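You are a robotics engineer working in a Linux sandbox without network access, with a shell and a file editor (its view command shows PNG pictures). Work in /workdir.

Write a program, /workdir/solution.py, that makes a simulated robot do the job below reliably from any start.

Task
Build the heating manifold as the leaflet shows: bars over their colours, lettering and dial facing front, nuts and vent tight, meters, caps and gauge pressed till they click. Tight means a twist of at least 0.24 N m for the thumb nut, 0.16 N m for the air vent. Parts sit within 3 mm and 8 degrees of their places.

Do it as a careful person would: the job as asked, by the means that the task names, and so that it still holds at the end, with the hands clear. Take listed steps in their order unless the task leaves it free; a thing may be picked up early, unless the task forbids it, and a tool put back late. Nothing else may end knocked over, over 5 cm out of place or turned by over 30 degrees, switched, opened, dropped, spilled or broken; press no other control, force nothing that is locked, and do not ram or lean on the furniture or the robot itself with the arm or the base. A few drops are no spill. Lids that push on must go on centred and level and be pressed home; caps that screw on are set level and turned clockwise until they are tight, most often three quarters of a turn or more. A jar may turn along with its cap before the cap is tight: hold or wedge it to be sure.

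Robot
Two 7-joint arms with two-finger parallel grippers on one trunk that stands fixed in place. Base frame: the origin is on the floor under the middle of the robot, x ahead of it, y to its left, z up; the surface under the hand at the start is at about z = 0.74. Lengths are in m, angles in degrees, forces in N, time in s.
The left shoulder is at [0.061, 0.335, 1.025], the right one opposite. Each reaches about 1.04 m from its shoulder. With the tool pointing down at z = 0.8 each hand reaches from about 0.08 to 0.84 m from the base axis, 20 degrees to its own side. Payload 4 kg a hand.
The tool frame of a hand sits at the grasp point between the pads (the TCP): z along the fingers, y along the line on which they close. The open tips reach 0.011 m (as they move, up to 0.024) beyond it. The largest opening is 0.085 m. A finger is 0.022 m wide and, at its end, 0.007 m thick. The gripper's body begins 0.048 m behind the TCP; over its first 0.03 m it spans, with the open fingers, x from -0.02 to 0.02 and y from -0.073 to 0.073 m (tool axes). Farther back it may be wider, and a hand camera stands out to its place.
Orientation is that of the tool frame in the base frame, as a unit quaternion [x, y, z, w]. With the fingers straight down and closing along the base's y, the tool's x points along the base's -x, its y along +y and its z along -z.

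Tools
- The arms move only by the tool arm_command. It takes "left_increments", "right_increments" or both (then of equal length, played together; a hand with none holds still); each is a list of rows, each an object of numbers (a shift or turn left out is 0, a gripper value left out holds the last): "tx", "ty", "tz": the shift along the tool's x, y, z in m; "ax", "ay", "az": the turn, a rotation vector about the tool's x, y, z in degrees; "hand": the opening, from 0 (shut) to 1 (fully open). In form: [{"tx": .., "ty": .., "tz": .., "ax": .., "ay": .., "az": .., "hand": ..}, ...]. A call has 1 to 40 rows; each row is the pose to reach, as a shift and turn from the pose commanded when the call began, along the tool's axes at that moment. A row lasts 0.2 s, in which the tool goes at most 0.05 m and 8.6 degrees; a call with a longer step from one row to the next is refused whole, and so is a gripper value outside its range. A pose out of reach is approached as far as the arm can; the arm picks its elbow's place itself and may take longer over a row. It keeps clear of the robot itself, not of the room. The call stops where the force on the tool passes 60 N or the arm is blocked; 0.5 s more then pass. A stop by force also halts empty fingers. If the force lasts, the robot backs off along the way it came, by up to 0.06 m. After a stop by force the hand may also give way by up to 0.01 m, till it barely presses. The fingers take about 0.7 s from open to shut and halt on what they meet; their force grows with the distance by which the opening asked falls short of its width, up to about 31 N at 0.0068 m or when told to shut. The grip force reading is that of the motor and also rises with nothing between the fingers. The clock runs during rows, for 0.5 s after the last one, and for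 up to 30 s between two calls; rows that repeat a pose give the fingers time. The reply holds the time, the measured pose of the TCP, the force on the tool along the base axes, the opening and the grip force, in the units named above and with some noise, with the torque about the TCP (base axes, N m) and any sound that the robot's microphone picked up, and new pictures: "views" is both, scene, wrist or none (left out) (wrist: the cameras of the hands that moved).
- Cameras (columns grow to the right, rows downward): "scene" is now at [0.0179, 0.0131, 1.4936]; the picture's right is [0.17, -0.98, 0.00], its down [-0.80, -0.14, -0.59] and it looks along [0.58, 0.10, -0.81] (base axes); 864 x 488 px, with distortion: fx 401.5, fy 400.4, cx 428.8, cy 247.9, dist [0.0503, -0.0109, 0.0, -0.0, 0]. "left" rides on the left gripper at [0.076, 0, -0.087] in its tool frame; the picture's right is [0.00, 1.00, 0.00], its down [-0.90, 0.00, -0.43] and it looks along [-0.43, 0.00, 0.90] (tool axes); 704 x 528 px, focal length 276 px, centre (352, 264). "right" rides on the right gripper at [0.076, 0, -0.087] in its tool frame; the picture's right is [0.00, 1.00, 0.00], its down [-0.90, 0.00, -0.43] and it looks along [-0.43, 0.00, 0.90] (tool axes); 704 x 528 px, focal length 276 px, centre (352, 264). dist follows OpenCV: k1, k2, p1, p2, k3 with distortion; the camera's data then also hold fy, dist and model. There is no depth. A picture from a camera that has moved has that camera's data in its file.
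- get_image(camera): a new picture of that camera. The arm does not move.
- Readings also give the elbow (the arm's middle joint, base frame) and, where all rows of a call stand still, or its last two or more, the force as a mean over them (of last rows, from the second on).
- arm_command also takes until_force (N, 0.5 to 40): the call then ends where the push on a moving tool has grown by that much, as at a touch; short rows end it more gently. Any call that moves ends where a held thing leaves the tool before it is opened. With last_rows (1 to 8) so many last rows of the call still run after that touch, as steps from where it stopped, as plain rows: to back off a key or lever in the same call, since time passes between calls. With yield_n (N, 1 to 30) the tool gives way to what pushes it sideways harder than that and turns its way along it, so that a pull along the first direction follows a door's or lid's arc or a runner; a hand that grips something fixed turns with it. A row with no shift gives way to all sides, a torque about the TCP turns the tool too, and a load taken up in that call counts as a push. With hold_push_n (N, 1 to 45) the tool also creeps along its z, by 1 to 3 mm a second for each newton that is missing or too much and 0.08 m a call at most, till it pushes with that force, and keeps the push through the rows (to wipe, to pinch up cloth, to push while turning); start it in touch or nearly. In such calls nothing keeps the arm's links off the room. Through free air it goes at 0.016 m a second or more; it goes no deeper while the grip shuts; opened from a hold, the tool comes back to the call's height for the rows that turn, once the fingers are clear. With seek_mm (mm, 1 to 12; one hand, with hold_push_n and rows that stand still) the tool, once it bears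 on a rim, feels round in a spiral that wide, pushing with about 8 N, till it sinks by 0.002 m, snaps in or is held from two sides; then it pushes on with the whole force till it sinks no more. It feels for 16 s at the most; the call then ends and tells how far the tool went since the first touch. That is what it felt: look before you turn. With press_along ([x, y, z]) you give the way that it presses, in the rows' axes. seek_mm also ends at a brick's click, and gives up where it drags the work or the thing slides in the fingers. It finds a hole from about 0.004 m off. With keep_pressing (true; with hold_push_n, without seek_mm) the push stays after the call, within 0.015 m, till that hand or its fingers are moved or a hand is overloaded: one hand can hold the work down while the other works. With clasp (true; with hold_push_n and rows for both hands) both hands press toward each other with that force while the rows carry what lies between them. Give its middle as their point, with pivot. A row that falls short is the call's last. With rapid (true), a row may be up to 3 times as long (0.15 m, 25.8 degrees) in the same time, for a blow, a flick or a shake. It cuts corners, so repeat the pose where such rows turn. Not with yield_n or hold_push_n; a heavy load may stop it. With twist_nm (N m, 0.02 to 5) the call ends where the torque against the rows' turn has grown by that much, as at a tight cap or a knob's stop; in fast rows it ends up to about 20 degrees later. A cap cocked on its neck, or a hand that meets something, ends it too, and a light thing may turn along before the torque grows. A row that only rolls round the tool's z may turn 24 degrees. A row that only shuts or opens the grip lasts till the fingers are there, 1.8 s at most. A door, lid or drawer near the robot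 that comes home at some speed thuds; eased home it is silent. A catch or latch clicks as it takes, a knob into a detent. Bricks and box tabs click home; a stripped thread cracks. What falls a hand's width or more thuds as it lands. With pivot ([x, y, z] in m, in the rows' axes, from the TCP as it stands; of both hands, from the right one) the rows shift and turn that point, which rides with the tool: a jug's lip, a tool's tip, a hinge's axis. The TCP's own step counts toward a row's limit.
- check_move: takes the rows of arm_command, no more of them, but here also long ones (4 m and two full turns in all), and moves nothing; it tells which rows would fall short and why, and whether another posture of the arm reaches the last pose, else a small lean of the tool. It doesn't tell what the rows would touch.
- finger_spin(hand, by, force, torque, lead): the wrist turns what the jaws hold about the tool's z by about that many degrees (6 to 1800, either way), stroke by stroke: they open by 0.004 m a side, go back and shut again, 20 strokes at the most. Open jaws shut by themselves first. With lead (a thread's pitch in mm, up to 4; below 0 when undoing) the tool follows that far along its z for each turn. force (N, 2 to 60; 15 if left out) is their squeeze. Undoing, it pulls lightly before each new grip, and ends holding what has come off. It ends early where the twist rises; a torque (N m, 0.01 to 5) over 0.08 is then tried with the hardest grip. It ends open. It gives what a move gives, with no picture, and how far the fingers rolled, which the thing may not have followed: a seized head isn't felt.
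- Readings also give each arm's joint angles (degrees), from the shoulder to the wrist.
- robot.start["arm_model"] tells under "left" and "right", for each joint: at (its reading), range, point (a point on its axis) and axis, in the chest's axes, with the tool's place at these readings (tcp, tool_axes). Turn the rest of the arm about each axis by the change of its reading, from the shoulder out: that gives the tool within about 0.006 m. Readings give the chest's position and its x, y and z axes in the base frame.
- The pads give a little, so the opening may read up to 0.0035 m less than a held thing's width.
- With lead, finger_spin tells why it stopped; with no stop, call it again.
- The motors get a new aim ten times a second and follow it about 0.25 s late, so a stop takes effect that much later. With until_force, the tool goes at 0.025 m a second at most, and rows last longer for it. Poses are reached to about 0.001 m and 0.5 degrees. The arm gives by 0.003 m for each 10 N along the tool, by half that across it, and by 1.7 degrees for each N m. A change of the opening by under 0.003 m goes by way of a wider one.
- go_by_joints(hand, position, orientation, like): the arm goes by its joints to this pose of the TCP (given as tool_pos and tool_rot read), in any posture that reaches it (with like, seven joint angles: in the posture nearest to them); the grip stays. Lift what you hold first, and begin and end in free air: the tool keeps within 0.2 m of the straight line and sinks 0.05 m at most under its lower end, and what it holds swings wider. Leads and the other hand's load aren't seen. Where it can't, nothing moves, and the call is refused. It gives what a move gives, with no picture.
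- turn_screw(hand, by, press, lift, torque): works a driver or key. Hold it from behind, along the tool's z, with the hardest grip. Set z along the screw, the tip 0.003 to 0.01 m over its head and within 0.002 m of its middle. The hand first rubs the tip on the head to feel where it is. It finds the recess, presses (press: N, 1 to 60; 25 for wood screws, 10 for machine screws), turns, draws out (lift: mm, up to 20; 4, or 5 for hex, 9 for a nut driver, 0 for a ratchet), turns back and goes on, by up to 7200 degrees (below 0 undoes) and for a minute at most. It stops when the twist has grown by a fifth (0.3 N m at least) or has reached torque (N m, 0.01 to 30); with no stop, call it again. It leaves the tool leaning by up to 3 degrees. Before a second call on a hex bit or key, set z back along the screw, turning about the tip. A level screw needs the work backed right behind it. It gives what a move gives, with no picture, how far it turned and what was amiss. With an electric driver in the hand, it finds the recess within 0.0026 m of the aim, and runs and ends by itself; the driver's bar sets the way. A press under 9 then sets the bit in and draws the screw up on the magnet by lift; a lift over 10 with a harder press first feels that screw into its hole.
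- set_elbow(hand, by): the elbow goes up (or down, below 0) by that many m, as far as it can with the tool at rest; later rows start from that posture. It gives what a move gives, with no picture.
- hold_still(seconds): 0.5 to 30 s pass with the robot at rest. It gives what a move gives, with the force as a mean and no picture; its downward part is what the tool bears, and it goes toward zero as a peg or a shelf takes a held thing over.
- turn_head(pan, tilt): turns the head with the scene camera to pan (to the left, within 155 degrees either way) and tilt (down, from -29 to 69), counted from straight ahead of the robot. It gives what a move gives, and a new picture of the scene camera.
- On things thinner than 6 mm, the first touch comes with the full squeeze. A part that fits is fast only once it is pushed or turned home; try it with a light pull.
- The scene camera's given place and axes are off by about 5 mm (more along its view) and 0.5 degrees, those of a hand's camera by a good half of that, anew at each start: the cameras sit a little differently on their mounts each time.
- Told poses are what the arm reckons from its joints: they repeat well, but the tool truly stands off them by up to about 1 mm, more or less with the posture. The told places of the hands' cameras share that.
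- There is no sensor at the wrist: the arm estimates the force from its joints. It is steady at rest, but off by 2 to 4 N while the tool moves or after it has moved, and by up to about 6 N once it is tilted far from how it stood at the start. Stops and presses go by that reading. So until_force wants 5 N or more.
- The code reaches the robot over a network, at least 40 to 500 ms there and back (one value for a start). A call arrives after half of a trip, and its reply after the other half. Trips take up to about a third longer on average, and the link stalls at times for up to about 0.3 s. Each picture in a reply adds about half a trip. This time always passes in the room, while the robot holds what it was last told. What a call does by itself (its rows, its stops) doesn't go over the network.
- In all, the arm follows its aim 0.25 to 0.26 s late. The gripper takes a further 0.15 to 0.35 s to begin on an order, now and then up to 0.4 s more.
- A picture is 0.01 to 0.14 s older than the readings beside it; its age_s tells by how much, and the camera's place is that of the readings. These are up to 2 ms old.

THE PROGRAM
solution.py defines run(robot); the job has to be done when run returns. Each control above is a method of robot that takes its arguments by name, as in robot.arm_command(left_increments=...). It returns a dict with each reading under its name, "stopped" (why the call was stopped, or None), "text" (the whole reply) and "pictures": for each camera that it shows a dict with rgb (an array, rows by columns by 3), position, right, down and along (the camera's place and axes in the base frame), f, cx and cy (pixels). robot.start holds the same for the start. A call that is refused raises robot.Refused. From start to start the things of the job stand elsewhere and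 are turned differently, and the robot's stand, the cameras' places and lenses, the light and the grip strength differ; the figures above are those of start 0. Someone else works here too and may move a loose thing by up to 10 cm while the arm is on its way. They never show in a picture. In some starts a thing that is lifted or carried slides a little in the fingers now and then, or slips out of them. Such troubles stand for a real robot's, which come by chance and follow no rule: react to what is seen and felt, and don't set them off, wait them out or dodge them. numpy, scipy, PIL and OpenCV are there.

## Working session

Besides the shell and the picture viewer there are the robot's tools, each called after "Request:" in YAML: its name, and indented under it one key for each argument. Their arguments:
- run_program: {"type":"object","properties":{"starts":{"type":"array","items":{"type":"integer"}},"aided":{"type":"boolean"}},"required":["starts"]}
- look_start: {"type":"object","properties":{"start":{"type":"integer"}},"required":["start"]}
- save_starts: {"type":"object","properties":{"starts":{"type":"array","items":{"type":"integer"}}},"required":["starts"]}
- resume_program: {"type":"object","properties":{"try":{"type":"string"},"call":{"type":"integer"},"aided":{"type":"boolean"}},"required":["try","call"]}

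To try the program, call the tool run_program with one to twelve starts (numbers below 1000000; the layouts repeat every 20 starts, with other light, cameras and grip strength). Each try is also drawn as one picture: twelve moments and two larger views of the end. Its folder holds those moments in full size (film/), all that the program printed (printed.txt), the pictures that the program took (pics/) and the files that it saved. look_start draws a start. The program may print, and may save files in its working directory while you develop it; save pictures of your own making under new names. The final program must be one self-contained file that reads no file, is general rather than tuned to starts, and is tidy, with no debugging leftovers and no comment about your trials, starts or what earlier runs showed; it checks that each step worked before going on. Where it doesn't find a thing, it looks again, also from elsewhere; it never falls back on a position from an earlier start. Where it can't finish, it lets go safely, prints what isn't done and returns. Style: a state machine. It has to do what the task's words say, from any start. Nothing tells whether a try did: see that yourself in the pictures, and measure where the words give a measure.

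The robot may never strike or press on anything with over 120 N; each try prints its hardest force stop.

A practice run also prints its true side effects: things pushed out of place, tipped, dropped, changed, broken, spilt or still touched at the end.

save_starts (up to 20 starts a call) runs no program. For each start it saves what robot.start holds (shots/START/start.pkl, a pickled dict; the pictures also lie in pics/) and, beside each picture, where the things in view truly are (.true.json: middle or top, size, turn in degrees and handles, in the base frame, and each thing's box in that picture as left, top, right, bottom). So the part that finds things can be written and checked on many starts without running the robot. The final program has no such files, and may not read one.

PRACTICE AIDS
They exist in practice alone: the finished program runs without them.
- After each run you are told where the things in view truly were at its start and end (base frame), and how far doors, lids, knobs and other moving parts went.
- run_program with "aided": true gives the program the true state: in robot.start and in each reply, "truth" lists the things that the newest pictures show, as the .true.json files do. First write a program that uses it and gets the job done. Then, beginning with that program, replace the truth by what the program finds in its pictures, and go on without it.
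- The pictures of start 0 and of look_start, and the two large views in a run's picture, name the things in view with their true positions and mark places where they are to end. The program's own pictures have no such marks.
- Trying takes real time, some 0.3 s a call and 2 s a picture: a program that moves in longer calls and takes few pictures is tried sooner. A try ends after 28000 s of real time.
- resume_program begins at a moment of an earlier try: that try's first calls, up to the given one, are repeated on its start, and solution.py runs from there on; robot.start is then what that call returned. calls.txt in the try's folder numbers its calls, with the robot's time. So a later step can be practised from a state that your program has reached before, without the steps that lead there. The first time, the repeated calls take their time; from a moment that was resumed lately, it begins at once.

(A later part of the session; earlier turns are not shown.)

```bash
cd /workdir; ls; ls src dev; wc -l src/*
```

```text
dev
pics
runs
shots
solution.py
src
src_v1
start0
dev:
a.png
b.png
ba.py
c.png
cal0.pkl
cal1.pkl
cal_0.pkl
cal_1.pkl
cal_10.pkl
cal_12.pkl
cal_14.pkl
cal_16.pkl
cal_19.pkl
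cal_2.pkl
cal_3.pkl
cal_4.pkl
cal_5.pkl
cal_7.pkl
ds.pk
ds.py
ev.sh
geo.py
h1.py
h_drop.py
klib.py
lg.sh
lib.py
m0.png
m1.png
m2.png
m3.png
m4.png
meas.py
mk.py
mlib.py
mont.py
slides.py
sub.py
sv.py
t1.py
t10.py
t11.py
t12.py
t13.py
t14.py
t15.py
t16.py
t17.py
t18.py
t19.py
t2.py
t20.py
t21.py
t22.py
t3.py
t4.py
t5.py
t6.py
t7.py
t8.py
t9.py
tail.py
tl.sh
vis0.py

src:
a_geom.py
b_parts.py
c_vision.py
d_bench.py
e_arm.py
f_plan.py
g_machine.py
  178 src/a_geom.py
  234 src/b_parts.py
  201 src/c_vision.py
  230 src/d_bench.py
  177 src/e_arm.py
  159 src/f_plan.py
  522 src/g_machine.py
 1701 total
```

```bash
cd /workdir; cat src/a_geom.py src/b_parts.py
```

```text
import copy
import itertools
from dataclasses import dataclass, replace
from functools import lru_cache

import cv2
import numpy as np
from scipy.spatial.transform import Rotation

# ----------------------------------------------------------------------------
# Poses. Lengths are in mm and angles in degrees; a pose is a 4 x 4 matrix.
# ----------------------------------------------------------------------------

inv = np.linalg.inv
norm = np.linalg.norm


def pose(x=0.0, y=0.0, z=0.0, yaw=0.0, pitch=0.0, roll=0.0):
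    a, b, c = np.radians([yaw, pitch, roll])
    ca, sa, cb, sb, cc, sc = np.cos(a), np.sin(a), np.cos(b), np.sin(b), np.cos(c), np.sin(c)
    return np.array([[ca * cb, ca * sb * sc - sa * cc, ca * sb * cc + sa * sc, x],
                     [sa * cb, sa * sb * sc + ca * cc, sa * sb * cc - ca * sc, y],
                     [-sb, cb * sc, cb * cc, z],
                     [0.0, 0.0, 0.0, 1.0]])


def frame(matrix, position):
    result = np.eye(4)
    result[:3, :3] = matrix
    result[:3, 3] = position
    return result


def carry(place, points):
    return np.asarray(points, float) @ place[:3, :3].T + place[:3, 3]


def raised(place, height):
    return pose(z=height) @ place


def tool_pose(x, y, z, yaw, lean=0.0, roll=0.0):
    """Fingers down; at yaw 0 the hand camera is on the robot's side, and a lean points the fingers away from it."""
    return pose(x, y, z, yaw, -lean, roll) @ pose(pitch=180)


def wrap(angle):
    return (angle + 180.0) % 360.0 - 180.0


def heading(vector):
    return np.degrees(np.arctan2(vector[1], vector[0]))


def yaw_of(place):
    return heading(place[:2, 1]) - 90.0


def tilt_of(place):
    return np.degrees(np.arccos(np.clip(place[2, 2], -1.0, 1.0)))


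def alike(a, b, distance, angle):
    step = inv(a) @ b
    return norm(step[:3, 3]) < distance and np.trace(step) > 2 + 2 * np.cos(np.radians(angle))


def apart(a, b):
    """Level distance between two poses."""
    return norm(a[:2, 3] - b[:2, 3])


# ----------------------------------------------------------------------------
# Shapes: unions of convex prisms, for edge matching, hiding and clearance.
# ----------------------------------------------------------------------------

def circle(radius, x=0.0, y=0.0, sides=24, first=0.0):
    angles = np.radians(first + np.arange(sides) * 360.0 / sides)
    return np.c_[x + radius * np.cos(angles), y + radius * np.sin(angles)]


def hexagon(across, x=0.0, y=0.0, first=0.0):
    return circle(across / np.sqrt(3.0), x, y, 6, first)


def rectangle(length, width, x=0.0, y=0.0):
    return np.array([[-1, -1], [1, -1], [1, 1], [-1, 1]]) * [length / 2, width / 2] + [x, y]


ALONG_X = frame([[0, 0, 1], [1, 0, 0], [0, 1, 0]], 0)   # outline in (y, z), drawn along x
ALONG_Y = frame([[1, 0, 0], [0, 0, -1], [0, 1, 0]], 0)  # outline in (x, z), drawn along -y


class Prism:
    """An outline drawn from `low` to `high`, with further outlines `on` its top and `under` it."""

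    def __init__(self, outline, low, high, on=(), under=(), place=np.eye(4), step=2.5):
        outline = cv2.convexHull(np.float32(outline))[:, 0].astype(float)
        count = len(outline)
        sides = np.roll(outline, -1, 0) - outline
        normals = np.c_[sides[:, 1], -sides[:, 0], np.zeros(count)] / norm(sides, axis=1)[:, None]
        offsets = np.r_[(normals[:, :2] * outline).sum(1), high, -low]
        self.normals = np.r_[normals, [[0, 0, 1], [0, 0, -1]]] @ place[:3, :3].T
        self.offsets = offsets + self.normals @ place[:3, 3]
        self.corners = carry(place, [(*p, z) for p in outline for z in (low, high)])
        top, bottom = count, count + 1
        lines = []
        for i, (a, b) in enumerate(zip(outline, np.roll(outline, -1, 0))):
            lines += [((*a, high), (*b, high), i, top, True), ((*a, low), (*b, low), i, bottom, True),
                      ((*a, low), (*a, high), i, (i - 1) % count, count <= 6)]
        for marks, z, face in ((on, high, top), (under, low, bottom)):
            lines += [((*a, z), (*b, z), face, face, True) for mark in marks for a, b in zip(mark, np.roll(mark, -1, 0))]
        points, tangents, faces, creases = [], [], [], []
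        for a, b, one, other, crease in lines:
            run = np.subtract(b, a)
            pieces = max(1, round(norm(run) / step))
            points.append(a + run * ((np.arange(pieces) + 0.5) / pieces)[:, None])
            tangents += [run / norm(run)] * pieces
            faces += [(one, other)] * pieces
            creases += [crease] * pieces
        self.points = carry(place, np.vstack(points))
        self.tangents = np.array(tangents) @ place[:3, :3].T
        self.faces, self.creases = np.array(faces), np.array(creases)

    def moved(self, place):
        other = copy.copy(self)
        other.normals = self.normals @ place[:3, :3].T
        other.offsets = self.offsets + other.normals @ place[:3, 3]
        other.corners, other.points = carry(place, self.corners), carry(place, self.points)
        other.tangents = self.tangents @ place[:3, :3].T
        return other


class Shape:
    """`drawn` prisms give edges to match; `plain` ones only hide things and take up room."""

    def __init__(self, drawn, plain=()):
        self.drawn, self.plain = list(drawn), list(plain)
        self.prisms = prisms = self.drawn + self.plain
        self.normals = np.vstack([p.normals for p in prisms])
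        self.offsets = np.concatenate([p.offsets for p in prisms])
        self.firsts = np.cumsum([0] + [len(p.offsets) for p in prisms[:-1]])
        self.corners = np.vstack([p.corners for p in prisms])
        self.skin = np.vstack([self.corners] + [p.points for p in prisms])
        self.radius = norm(self.corners, axis=1).max()

    def moved(self, place):
        return Shape([p.moved(place) for p in self.drawn], [p.moved(place) for p in self.plain])

    def __add__(self, other):
        return Shape(self.drawn + other.drawn, self.plain + other.plain)

    def edges(self, eye):
        """Points and directions of the edges that show from `eye`."""
        points, tangents = [], []
        for prism in self.drawn:
            front = (prism.normals @ eye > prism.offsets)[prism.faces]
            shown = (front[:, 0] ^ front[:, 1]) | (prism.creases & front.all(1))
            points.append(prism.points[shown])
            tangents.append(prism.tangents[shown])
        points, tangents = np.vstack(points), np.vstack(tangents)
        free = ~self.hides(eye, points, -0.15)
        return points[free], tangents[free]

    def hides(self, eye, points, margin):
        """Which of the points the shape, grown by `margin`, hides from `eye`."""
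        slope = (points - eye) @ self.normals.T
        slope[slope == 0] = 1e-9
        share = (self.offsets + margin - self.normals @ eye) / slope
        enter = np.maximum.reduceat(np.where(slope < 0, share, 0.0), self.firsts, 1)
        leave = np.minimum.reduceat(np.where(slope > 0, share, 1.0), self.firsts, 1)
        return (np.maximum(enter, 0.0) < np.minimum(leave, 1.0)).any(1)

    def gap(self, points):
        """A lower bound of each point's distance from the shape; below 0 inside."""
        return np.maximum.reduceat(points @ self.normals.T - self.offsets, self.firsts, 1).min(1)


# ----------------------------------------------------------------------------
# The gripper and its grips
# ----------------------------------------------------------------------------

FULL_OPENING = 85
INSET = 4.0              # a part is pinched this far from the finger tips
ALL_ROUND, ACROSS = range(0, 360, 15), (0, 180)
LEANS = (0, 10, -10, 20, -20, 30, -30)


def gripper_tip(width):
    """How far the finger tips reach beyond the TCP at this opening."""
    return np.sqrt(57.15 ** 2 - (width / 2 - 5.4) ** 2) - 32.9


@lru_cache(maxsize=None)
def gripper_shape(width, whole=True):
    """The fingers and the palm; the whole of it includes the wrist and the camera."""
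    tip, y = gripper_tip(width), width / 2
    prisms = [Prism(rectangle(40, 80), -100, -47, step=12)]
    if whole:
        prisms += [Prism(circle(42, sides=8), -360, -97, step=30), Prism(rectangle(36, 32, 82), -120, -81, step=12),
                   Prism(rectangle(70, 110, 45), -220, -128, step=30)]
    for side in (1, -1):
        for half, outline in ((11, [(y, tip), (y + 7, tip), (y + 7, tip - 38), (y, tip - 38)]),
                              (8, [(y + 7, tip - 6), (y + 13, tip - 6), (y + 13, tip - 42), (y + 7, tip - 42)]),
                              (14, [(y, tip - 37), (y + 14, tip - 38), (y + 31, tip - 45), (69, tip - 100), (y, -70)]),
                              (19.5, [(y + 1, tip - 44), (y + 12, tip - 44), (22, -85), (6, -85)])):
            prisms.append(Prism(np.array(outline) * [side, 1], -half, half, place=ALONG_X, step=8))
    return Shape([], prisms)


@dataclass(eq=False)
class Grip:
    place: np.ndarray       # the tool in the part's frame
    width: float            # of the part between the fingers
    opening: int            # of the fingers on their way in and out
    cost: float

    def pinch(self):
        """The middle between the pads' ends, in the tool's frame."""
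        return pose(z=gripper_tip(self.width) - INSET)


def grips(width, tip, yaws=ALL_ROUND, leans=LEANS, offsets=(0,), best_lean=0, slack=13):
    """Grips at offsets along a part's x, with the finger tips `tip` above its underside."""
    result = []
    for x, yaw, lean in itertools.product(offsets, yaws, leans):
        slant = np.radians(abs(lean))
        pinch = tool_pose(x, 0, tip + 11 * np.sin(slant) + INSET * np.cos(slant), yaw, lean)
        result.append(Grip(pinch @ pose(z=INSET - gripper_tip(width)), width, round(width + slack),
                           0.06 * (abs(lean) - best_lean) ** 2 + abs(x)))
    return result


# ----------------------------------------------------------------------------
# The kit and its surroundings. A thing's origin is the middle of its underside.
# ----------------------------------------------------------------------------

BENCH_Z = 740.0
ROW_Y = 45.0             # the bars lie this far before and behind the bracket's middle
STUD_X = 125.0
PORT_X = (-78.0, -28.0, 22.0, 76.0)
CRADLE_Z = 42.0          # the bars' underside above the bench
STAND_Z = 28.0           # the same on their stand
RACK_Z = 5.0             # floor of the rack's holes
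RACK_HOLES = [(x, y) for y in (32, -32) for x in (-90, -30, 30, 90)]


@dataclass(eq=False)
class Kind:
    """A sort of thing, in one of the ways in which it can rest."""
    name: str
    shape: Shape
    paint: list                     # colours, each with points that show it
    repeat: int = 0                 # it looks the same after this turn; 0 for a round thing
    grips: list = ()
    signs: list = ()                # what tells its sides apart: a colour, points, and the way that they face
    part: "Kind" = None             # the same thing upright
    righting: "Way" = None          # how to turn it toward that
    rest: np.ndarray = None         # the pose of the upright thing in this kind's frame
    twin: tuple = None              # the kind and the pose that give the same outline the other way round

    def __post_init__(self):
        self.part = self.part or self


@dataclass(eq=False)
class Way:
    """Held by one of `grips` and let go at `release` from a spot, a part comes to rest there as `result`."""
    grips: list
    release: np.ndarray
    result: Kind


def dots(xs, ys, zs):
    return np.array(list(itertools.product(xs, ys, zs)), float)


def hoops(radius, *heights):
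    return np.array([(x, y, z) for z in heights for x, y in circle(radius, sides=8)])


def bracket_kind():
    stripes = [rectangle(220.3, 40.3, 0, side * ROW_Y) for side in (1, -1)]
    prisms = [Prism(rectangle(298.5, 162.8), 2.5, 12, stripes, step=4)]
    for x in (STUD_X, -STUD_X):
        prisms += [Prism(circle(3.8, x, sides=12), 67.5, 97.7), Prism(hexagon(13.8, x, first=30), 12, 67.5)]
        for y in (ROW_Y, -ROW_Y):
            outlines = [rectangle(45.8, 28, y, 26)]
            post = np.array([(16.5, 12), (22.9, 12), (22.9, 60), (19.9, 60), (16.5, 50)])
            outlines += [post * [side, 1] + [y, 0] for side in (1, -1)]
            prisms += [Prism(outline, x - 8.9, x + 8.9, place=ALONG_X, step=4) for outline in outlines]
    along = np.linspace(-106, 106, 8)
    around = np.r_[dots(along, (-88, 88), [6]), dots((-157, 157), (-75, 75), (0, 6))]
    paint = [("blue", dots(along, (29, 61), [12])), ("red", dots(along, (-29, -61), [12])),
             ("grey", np.r_[dots(along, (-20, 20), [12]), dots((-144, -115, 115, 144), (-76, -45, 45, 76), [12])]),
             ("bench", around)]
    return Kind("bracket", Shape(prisms), paint, 360)


def bar_kind(colour):
    prisms = [Prism(rectangle(272, 31.2), 0, 30.8, step=5)]
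    for x, (outer, inner) in zip(PORT_X, [(12.9, 9.25)] * 3 + [(11.25, 6.8)]):
        prisms.append(Prism(circle(outer, x), 30.8, 43.3, [circle(inner, x)]))
    for side in (1, -1):
        prisms.append(Prism(circle(20, 0, 15.8, 16), *sorted((side * 136, side * 145.4)), place=ALONG_X, step=6))
    shape = Shape(prisms, [Prism(rectangle(312, 26), 3, 28, step=8), Prism(rectangle(116, 16, -28), -20, 0, step=8)])
    paint = [(colour, dots((-130, -115, -100, -53, -3, 49, 100, 115, 130), (-11, 11), (6, 26))),
             ("brass", dots((-148, -141, 141, 148), (-9, 9), [20]))]
    return Kind(colour + " bar", shape, paint, 360, grips(32, 8, ACROSS))


def leaflet_kind():
    """The leaflet, from the middle of its foot, with the boxes and the walls that it stands among."""
    board = Prism([(0, 0), (150, 260), (150, 0)], -212, 212, place=ALONG_Y, step=12)
    room = [Prism(rectangle(200, 1400, 180), 0, 62, step=200), Prism(rectangle(100, 1400, 210), 0, 900, step=200),
            Prism(rectangle(1400, 100, -400, 675), 0, 900, step=200)]
    across = np.linspace(-205, 205, 20)
    paint = [("grey", dots([3], across, [5])), ("bench", dots([-7], across, [0])),
             ("grey", dots([3], (-207, -200, -190, 190, 200, 207), [5])), ("bench", dots((4, 14, 24), (-222, 222), [0]))]
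    return Kind("leaflet", Shape([board], room), paint)


def rack_kind():
    shape = Shape([Prism(rectangle(240, 110), 0, 17, [circle(9.5, *hole) for hole in RACK_HOLES[4:7]], step=4)])
    top = dots((-113, -60, 0, 60, 113), (-48, -10, 10, 48), [17])
    around = np.r_[dots((-130, 130), (-40, 0, 40), [8]), dots((-100, -50, 0, 50), (-65, 70), [8])]
    return Kind("rack", shape, [("wood", top), ("bench", around)], 180)


def strap_kind():
    shape = Shape([Prism(rectangle(135, 20), 5.7, 15.7, [circle(4.8)], [circle(4.8)], step=4),
                   *(Prism(rectangle(5.5, 20, x), 0, 5.7) for x in (-64.75, 64.75))])
    paint = [("grey", dots((-66, -63, -45, -20, 20, 45, 63, 66), (-7, 7), (8, 14))),
             ("bench", np.r_[dots((-78, -74, 74, 78), (-4, 4), [10]), dots((-50, 50), (-22, 22), [10])])]
    return Kind("strap", shape, paint, 180, grips(20, 3, ACROSS, offsets=(0, 25, -25, 45, -45)))


BRACKET, LEAFLET, RACK, STRAP = bracket_kind(), leaflet_kind(), rack_kind(), strap_kind()
RED_BAR, BLUE_BAR = bar_kind("red"), bar_kind("blue")
LEAFLET_STEPS = Shape([], [Prism(rectangle(10, 424, x - 5), 0, x * 260 / 150, step=200) for x in range(10, 151, 10)]
                      + LEAFLET.shape.plain[:1])
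STAND = Kind("stand", Shape([], [Prism(rectangle(250, 70), 0, STAND_Z, step=8)]), [])
NUT = Kind("thumb nut", Shape([Prism(circle(8.5, sides=16), 0, 5.8, under=[circle(4.26, sides=12)]),
                               Prism(circle(15.5), 5.8, 17.7, [circle(4.26, sides=12)])]),
           [("grey", hoops(12, 8, 15))], 0, grips(31, 4))
INSERT = Kind("insert", Shape([Prism(circle(8.55, sides=16), 0, 12.7), Prism(hexagon(20), 12.7, 24, step=1.5)],
                              [Prism(circle(1.7, sides=6), 24, 30)]),
              [("brass", hoops(6.5, 4, 14, 22))], 60, grips(20, 14.5, range(30, 390, 60)))
CAP = Kind("cap", Shape([Prism(circle(16.8), 0, 36.5, under=[circle(13.1)])]),
           [("blue", hoops(13, 5, 20, 34))], 0, grips(33.6, 16),
           [("dark", hoops(8, 0), (0, 0, -1)), ("lit", hoops(8, 37), (0, 0, 1))])
COLLAR = Kind("collar", Shape([Prism(circle(16.8), 0, 24, [circle(13.1)], [circle(13.1)])]),
              [("red", hoops(15, 6, 14, 22))], 0, grips(33.6, 8))
METER = Kind("meter", Shape([Prism(circle(8.55, sides=16), 0, 12), Prism(hexagon(22), 12, 22, step=1.5),
                             Prism(circle(8, sides=16), 22, 60)]),
             [("glass", hoops(5, 36, 46, 56)), ("brass", hoops(9, 17))], 60, grips(16, 23.5))
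VENT = Kind("air vent", Shape([Prism(circle(6.3, sides=12), 0, 12), Prism(circle(14), 21, 55),
                               Prism(circle(3.6, sides=12), 55, 63.5)], [Prism(circle(10, sides=12), 12, 21)]),
            [("brass", hoops(11, 25, 38, 51))], 0, grips(31, 31))
GAUGE = Kind("gauge", Shape([Prism(circle(6.3, sides=12), 0, 12), Prism(circle(21.5, 0, 48), -11, 11, place=ALONG_Y)],
                            [Prism(circle(9, sides=12), 12, 28)]),
             [("grey", dots((-13, 0, 13), (-7, 7), (36, 48, 60))), ("brass", hoops(4, 3, 20))], 360, grips(22, 38, ACROSS),
             [(tone, dots((-10, 0, 10), [11 * side], (40, 48, 56)), (0, side, 0)) for tone, side in (("pale", -1), ("dull", 1))])
SCATTERED = (STRAP, NUT, INSERT, CAP, COLLAR)
RACKED = [(kind, pose(*hole, RACK_Z, 30 * (kind is METER)))
          for kind, hole in zip((METER, METER, METER, GAUGE, VENT), RACK_HOLES[:4] + RACK_HOLES[7:])]


def fallen(kind, name, rest, repeat, plain_grips, righting=None):
    """The kind as it is when its upright frame lies at `rest`."""
    paint = [(colour, carry(rest, points)) for colour, points in kind.paint]
    signs = [(colour, carry(rest, points), rest[:3, :3] @ normal) for colour, points, normal in kind.signs]
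    return Kind(f"{kind.name} {name}", kind.shape.moved(rest), paint, repeat, plain_grips, signs, kind, righting, rest)


def quarter_turn(width, tip):
    """Grips that lean toward -x, so that a part can be turned with that side up."""
    return grips(width, tip, [0], (45, 30, 20), best_lean=45) + grips(width, tip, [180], (-45, -60), best_lean=45)


def lying(kind, width, axis, waist, pitch=-90, spin=0, name="on its side"):
    """A part on its side, its top toward -x; `axis` is the height of the point `waist` above its foot."""
    rest = pose(z=axis, pitch=pitch) @ pose(z=-waist, yaw=spin)
    tip, length = max(2.0, axis - 12), kind.shape.corners[:, 2].max()
    across = grips(width, tip, ACROSS) + grips(width, tip, ACROSS, offsets=(6, -6), slack=7)
    aslant = [replace(grip, cost=grip.cost + 20) for grip in grips(width, tip, (25, 155, 205, 335), slack=20)]
    along = grips(length, tip, (90, 270), offsets=[waist - length / 2], best_lean=-10) if pitch < -80 else []
    return fallen(kind, name, rest, 360, across + aslant + along, Way(quarter_turn(width, tip), inv(rest), kind))


def upturned(side, width, height, tip):
    """A round part on its head. It is righted by way of its `side`."""
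    rest = pose(z=height, pitch=180)
    return fallen(side.part, "upside down", rest, 0, grips(width, tip),
                  Way(quarter_turn(width, tip), side.rest @ inv(rest), side))


LYING_CAP, LYING_NUT = lying(CAP, 33.6, 16.8, 20), lying(NUT, 31, 15.5, 12)
UPTURNED_CAP = upturned(LYING_CAP, 33.6, 37, 9)
DIAL_UP, DIAL_DOWN = lying(GAUGE, 43, 11, 48, spin=90, name="on its back"), lying(GAUGE, 43, 11, 48, spin=-90, name="on its face")
CAP.twin, UPTURNED_CAP.twin, LYING_CAP.twin = (UPTURNED_CAP, pose()), (CAP, pose()), (LYING_CAP, pose(3.5, yaw=180))
GAUGE.twin, DIAL_UP.twin, DIAL_DOWN.twin = (GAUGE, pose(yaw=180)), (DIAL_DOWN, pose()), (DIAL_UP, pose())
FALLEN = [
    LYING_CAP, UPTURNED_CAP, LYING_NUT, upturned(LYING_NUT, 31, 17.7, 2), lying(NUT, 31, 14.6, 12, -41, name="askew"),
    lying(COLLAR, 33.6, 16.8, 14), lying(INSERT, 21.5, 10, 18), lying(METER, 16, 9.7, 38, -94), lying(VENT, 31, 15, 38), DIAL_UP,
    fallen(STRAP, "on its side", pose(0, -10.7, 10, roll=-90), 360, grips(10, 6, ACROSS, offsets=(0, 30, -30)),
           Way(grips(10, 12, ACROSS, [0], (0, 30, -30), slack=7), pose(0, 10, 0, roll=54) @ pose(0, 10.7), STRAP)),
    fallen(STRAP, "upside down", pose(z=15.7, pitch=180), 180, STRAP.grips,
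           Way(quarter_turn(20, 1.5), pose(-44, 0, 65.5, pitch=110) @ pose(z=-5), STRAP)),
]
```

```bash
cd /workdir; cat src/c_vision.py
```

```text
# ----------------------------------------------------------------------------
# Pictures: finding things by their colours and fitting shapes to their edges
# ----------------------------------------------------------------------------

def camera_place(picture):
    axes = Rotation.from_matrix(np.array([picture["right"], picture["down"], picture["along"]]).T)
    return frame(axes.as_matrix(), 1000 * np.array(picture["position"]))


class View:
    """A picture, the place of its camera, and the shapes that stand in the way, each with its pose."""

    def __init__(self, picture, place, blockers=(), bench_tint=None):
        self.place, self.blockers = place, list(blockers)
        self.focal = np.array([picture["f"], picture.get("fy", picture["f"])])
        self.centre = np.array([picture["cx"], picture["cy"]]) - 0.5
        self.dist = np.array(picture.get("dist", np.zeros(5)), float)
        rgb = np.float32(picture["rgb"])
        self.size = np.array(rgb.shape[1::-1])
        self.lab = cv2.GaussianBlur(cv2.cvtColor(rgb / 255, cv2.COLOR_RGB2Lab), (0, 0), 0.6)
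        logs = np.log(cv2.GaussianBlur(rgb, (0, 0), 0.7) + 4)
        tints = logs[..., ::2] - logs[..., 1:2]
        if bench_tint is None:
            pixels, shown = self.sees(carry(inv(place), dots(range(280, 700, 10), range(-500, 500, 10), [BENCH_Z])))
            bench_tint = np.median(self.read(tints, pixels[shown]), 0)
        self.bench_tint = bench_tint
        red, blue = np.moveaxis(tints - bench_tint, 2, 0)
        self.colours = {"bench": (abs(red) < 0.07) & (abs(blue) < 0.11),
                        "wood": (red > 0.06) & (red < 0.35) & (blue < 0.0),
                        "grey": (red < 0.03) & (red > -0.3) & (blue > 0.11) & (blue < 0.5),
                        "glass": (red < 0.2) & (blue > 0.06) & (blue < 0.5),
                        "blue": (blue > 0.5) | (red < -0.3) & (blue > 0.3),
                        "red": (red > 0.3) & (blue > -0.2),
                        "brass": blue < -0.25}
        light = self.lab[..., 0] / np.median(self.lab[..., 0][self.colours["bench"]])
        self.colours.update(dark=light < 0.33, lit=light > 0.33, pale=light > 0.85, dull=light < 0.85)
        self.colours["edge"] = cv2.dilate(cv2.Canny(np.uint8(self.lab + [0, 128, 128]), 6, 14, L2gradient=True), None) > 0

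    def read(self, image, pixels):
        columns, rows = np.moveaxis(np.clip(np.rint(pixels), 0, self.size - 1).astype(int), -1, 0)
        return image[rows, columns]

    def pixels(self, points):
        """Pixels of points given in the camera's frame."""
        flat = points[..., :2] / np.maximum(points[..., 2:], 1.0)
        if self.dist.any():
            r2 = np.minimum((flat ** 2).sum(-1, keepdims=True), 4.0)
            flat = flat * (1 + r2 * (self.dist[0] + r2 * (self.dist[1] + r2 * self.dist[4])))
        return self.centre + self.focal * flat

    def project(self, points):
        return self.pixels(carry(inv(self.place), points))

    def scale(self, place):
        """Pixels to the mm at this pose."""
        return self.focal[0] / norm(place[:3, 3] - self.place[:3, 3])

    def sees(self, points, blockers=()):
        """Pixels of points given in the camera's frame, and which of them are in plain sight."""
        pixels = self.pixels(points)
        shown = (points[:, 2] > 10) & (pixels > 3).all(1) & (pixels < self.size - 4).all(1)
        for shape, place in self.blockers + list(blockers):
            relative = inv(place) @ self.place
            shown[shown] = ~shape.hides(relative[:3, 3], carry(relative, points[shown]), 1.0)
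        return pixels, shown

    def cover(self, shapes, grown=0):
        """The pixels that the shapes cover, grown by so many pixels."""
        mask = np.zeros(self.size[::-1], np.uint8)
        for shape, place in shapes:
            for prism in shape.prisms:
                corners = carry(inv(self.place) @ place, prism.corners)
                if corners[:, 2].min() > 5:
                    cv2.fillConvexPoly(mask, cv2.convexHull(np.int32(np.rint(self.pixels(corners)))), 1)
        return cv2.dilate(mask, cv2.getStructuringElement(cv2.MORPH_ELLIPSE, (2 * grown + 1,) * 2)) > 0

    def clear(self, shapes=()):
        """The pixels that neither the hands nor these shapes cover."""
        mask = ~self.cover(self.blockers, 4) & ~self.cover(shapes, 2)
        mask[[0, -1]] = mask[:, [0, -1]] = False
        return mask

    def outline(self, shape, relative, blockers=()):
        """The visible edge points of a shape at `relative` to the camera, their pixels and normals."""
        points, tangents = shape.edges(inv(relative)[:3, 3])
        pixels, shown = self.sees(carry(relative, points), blockers)
        points, tangents, pixels = points[shown], tangents[shown], pixels[shown]
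        run = self.pixels(carry(relative, points + 0.5 * tangents)) - pixels
        return points, pixels, run[:, ::-1] * [1, -1] / np.maximum(norm(run, axis=1), 1e-9)[:, None]

    def nearest_edges(self, pixels, normals, reach):
        """How far along each normal the picture has an edge, and how clear it is (0 to 1)."""
        steps = np.arange(-reach - 1, reach + 1.01, 0.5)
        spots = np.float32(pixels[:, None] + steps[None, :, None] * normals[:, None])
        profile = cv2.remap(self.lab, spots, None, cv2.INTER_LINEAR, borderMode=cv2.BORDER_REPLICATE)
        slope = norm(profile[:, 2:] - profile[:, :-2], axis=2)
        middle, steps = slope[:, 1:-1], steps[2:-2]
        peak = (middle >= slope[:, :-2]) & (middle >= slope[:, 2:])
        best = np.argmax(peak * middle * np.exp(-(steps / reach) ** 2), 1)
        rows = np.arange(len(best))
        a, b, c = slope[rows, best], slope[rows, best + 1], slope[rows, best + 2]
        offsets = steps[best] + 0.25 * (a - c) / np.minimum(a - 2 * b + c, -1e-6)
        return np.clip(offsets, -reach, reach), peak[rows, best] * b * b / (b * b + 9)


def align(shape, terms, spread, farthest, blockers=()):
    """Fit unknowns x so that the shape's edges lie on those of the pictures, up to `farthest` pixels off.

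    Each term is a view and a function of x that gives the shape's pose in its camera's frame.
    Returns x and the share of the edges that found a match.
    """
    x, weights = np.zeros(len(spread)), 1 / np.maximum(spread, 1e-4) ** 2
    for reach in [*farthest * 0.75 ** np.arange(np.log(1.7 / farthest) / np.log(0.75)), 1.5, 1.5]:
        slopes, offsets, clear = [], [], []
        for view, relative in terms:
            points, pixels, normals = view.outline(shape, relative(x), blockers)
            if len(points):
                offset, clearness = view.nearest_edges(pixels, normals, reach)
                shifts = [view.pixels(carry(relative(x + 0.01 * unit), points)) - pixels for unit in np.eye(len(x))]
                slopes.append((np.array(shifts) * normals).sum(2).T / 0.01)
                offsets.append(offset)
                clear.append(clearness)
        if sum(map(len, offsets)) < 12:
            return x, 0.0
        trust = np.concatenate([each * min(1, 50 / len(each)) for each in clear])
        slopes, offsets, clear = np.vstack(slopes), np.concatenate(offsets), np.concatenate(clear)
        step = np.zeros(len(x))
        for _ in range(6):
            weighted = slopes.T * (trust / (1 + ((offsets - slopes @ step) / (0.3 * reach)) ** 2))
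            step = np.linalg.solve(weighted @ slopes + np.diag(weights), weighted @ offsets - weights * x)
        x = x + step
    return x, np.mean(clear * (np.abs(offsets - slopes @ step) < 1.2))


def fit(views, shape, place, spread, reach, blockers=()):
    """The pose within about `reach` of `place` at which the shape matches best, and how well.

    `spread` tells how unsure x, y, z, yaw, pitch and roll are, in the shape's own axes.
    """
    terms = [(view, lambda x, start=inv(view.place) @ place: start @ pose(*x)) for view in views]
    x, quality = align(shape, terms, spread, max(4.0, reach * views[0].scale(place)), blockers)
    return place @ pose(*x), quality


def best_fit(views, shape, places, *arguments):
    return max((fit(views, shape, place, *arguments) for place in places), key=lambda result: result[1])


def colour_share(sights, colour, points):
    """For each row of points, the share that has this colour; a sight is a view and its clear pixels."""
    seen = hits = 0
    for view, clear in sights:
        pixels = view.project(points)
        shown = view.read(clear, pixels)
        seen, hits = seen + shown.sum(-1), hits + (shown & view.read(view.colours[colour], pixels)).sum(-1)
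    return hits / np.maximum(seen, 0.6 * points.shape[-2])


def candidates(sights, kind, rests, spots, least):
    """The best poses of a kind by its colours, trying each resting pose at each spot."""
    rows = []
    for number, rest in enumerate(rests):
        paint = [(colour, carry(rest, points)) for colour, points in kind.paint]
        chosen = spots[colour_share(sights, paint[0][0], spots[:, None] + paint[0][1][::5]) > least / 2]
        scores = np.mean([colour_share(sights, colour, chosen[:, None] + points) for colour, points in paint], 0)
        rows.append(np.c_[scores, np.full(len(scores), number), chosen + rest[:3, 3]][scores >= least])
    rows, places = np.vstack(rows), []
    while len(rows) and len(places) < 12:
        best = rows[np.argmax(rows[:, 0])]
        distances = norm(rows[:, 2:] - best[2:], axis=1)
        as_good = rows[(distances < 14) & (rows[:, 0] > best[0] - 0.02)]
        number = as_good[np.argmin(norm(as_good[:, 2:] - as_good[:, 2:].mean(0), axis=1)), 1]
        places.append(frame(rests[int(number)][:3, :3], as_good[as_good[:, 1] == number, 2:].mean(0)))
        rows = rows[distances > 0.7 * kind.shape.radius]
    return places


def sense(view, kind, place):
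    """How well the sides that face the camera look as they should, from -1 to 1; 0 if none does."""
    votes = []
    for colour, points, normal in kind.signs:
        points = carry(place, points)
        sight = view.place[:3, 3] - points.mean(0)
        pixels, shown = view.sees(carry(inv(view.place), points))
        if sight @ place[:3, :3] @ normal > 0.2 * norm(sight) and shown.mean() > 0.6:
            votes.append(2 * view.read(view.colours[colour], pixels[shown]).mean() - 1)
    return np.mean(votes) if votes else 0.0


def stands_out(view, clear, kind, place):
    """How well the kind at this pose matches a patch of its colour with bare bench around it (0 to 1)."""
    scale = view.scale(place)
    inner, outer = (view.cover([(kind.shape, place)], int(grown)) for grown in (1.5 + scale, 3 + 3.5 * scale))
    ring = outer & ~inner
    bare = (ring & clear & view.colours["bench"]).sum() / max((ring & clear).sum(), 0.5 * ring.sum(), 1)
    colour, points = kind.paint[0]
    points = carry(place, points)[None]
    body = colour_share([(view, clear)], colour, points) + 1 - colour_share([(view, clear)], "bench", points)
    return min(bare, body[0] / 2)
```

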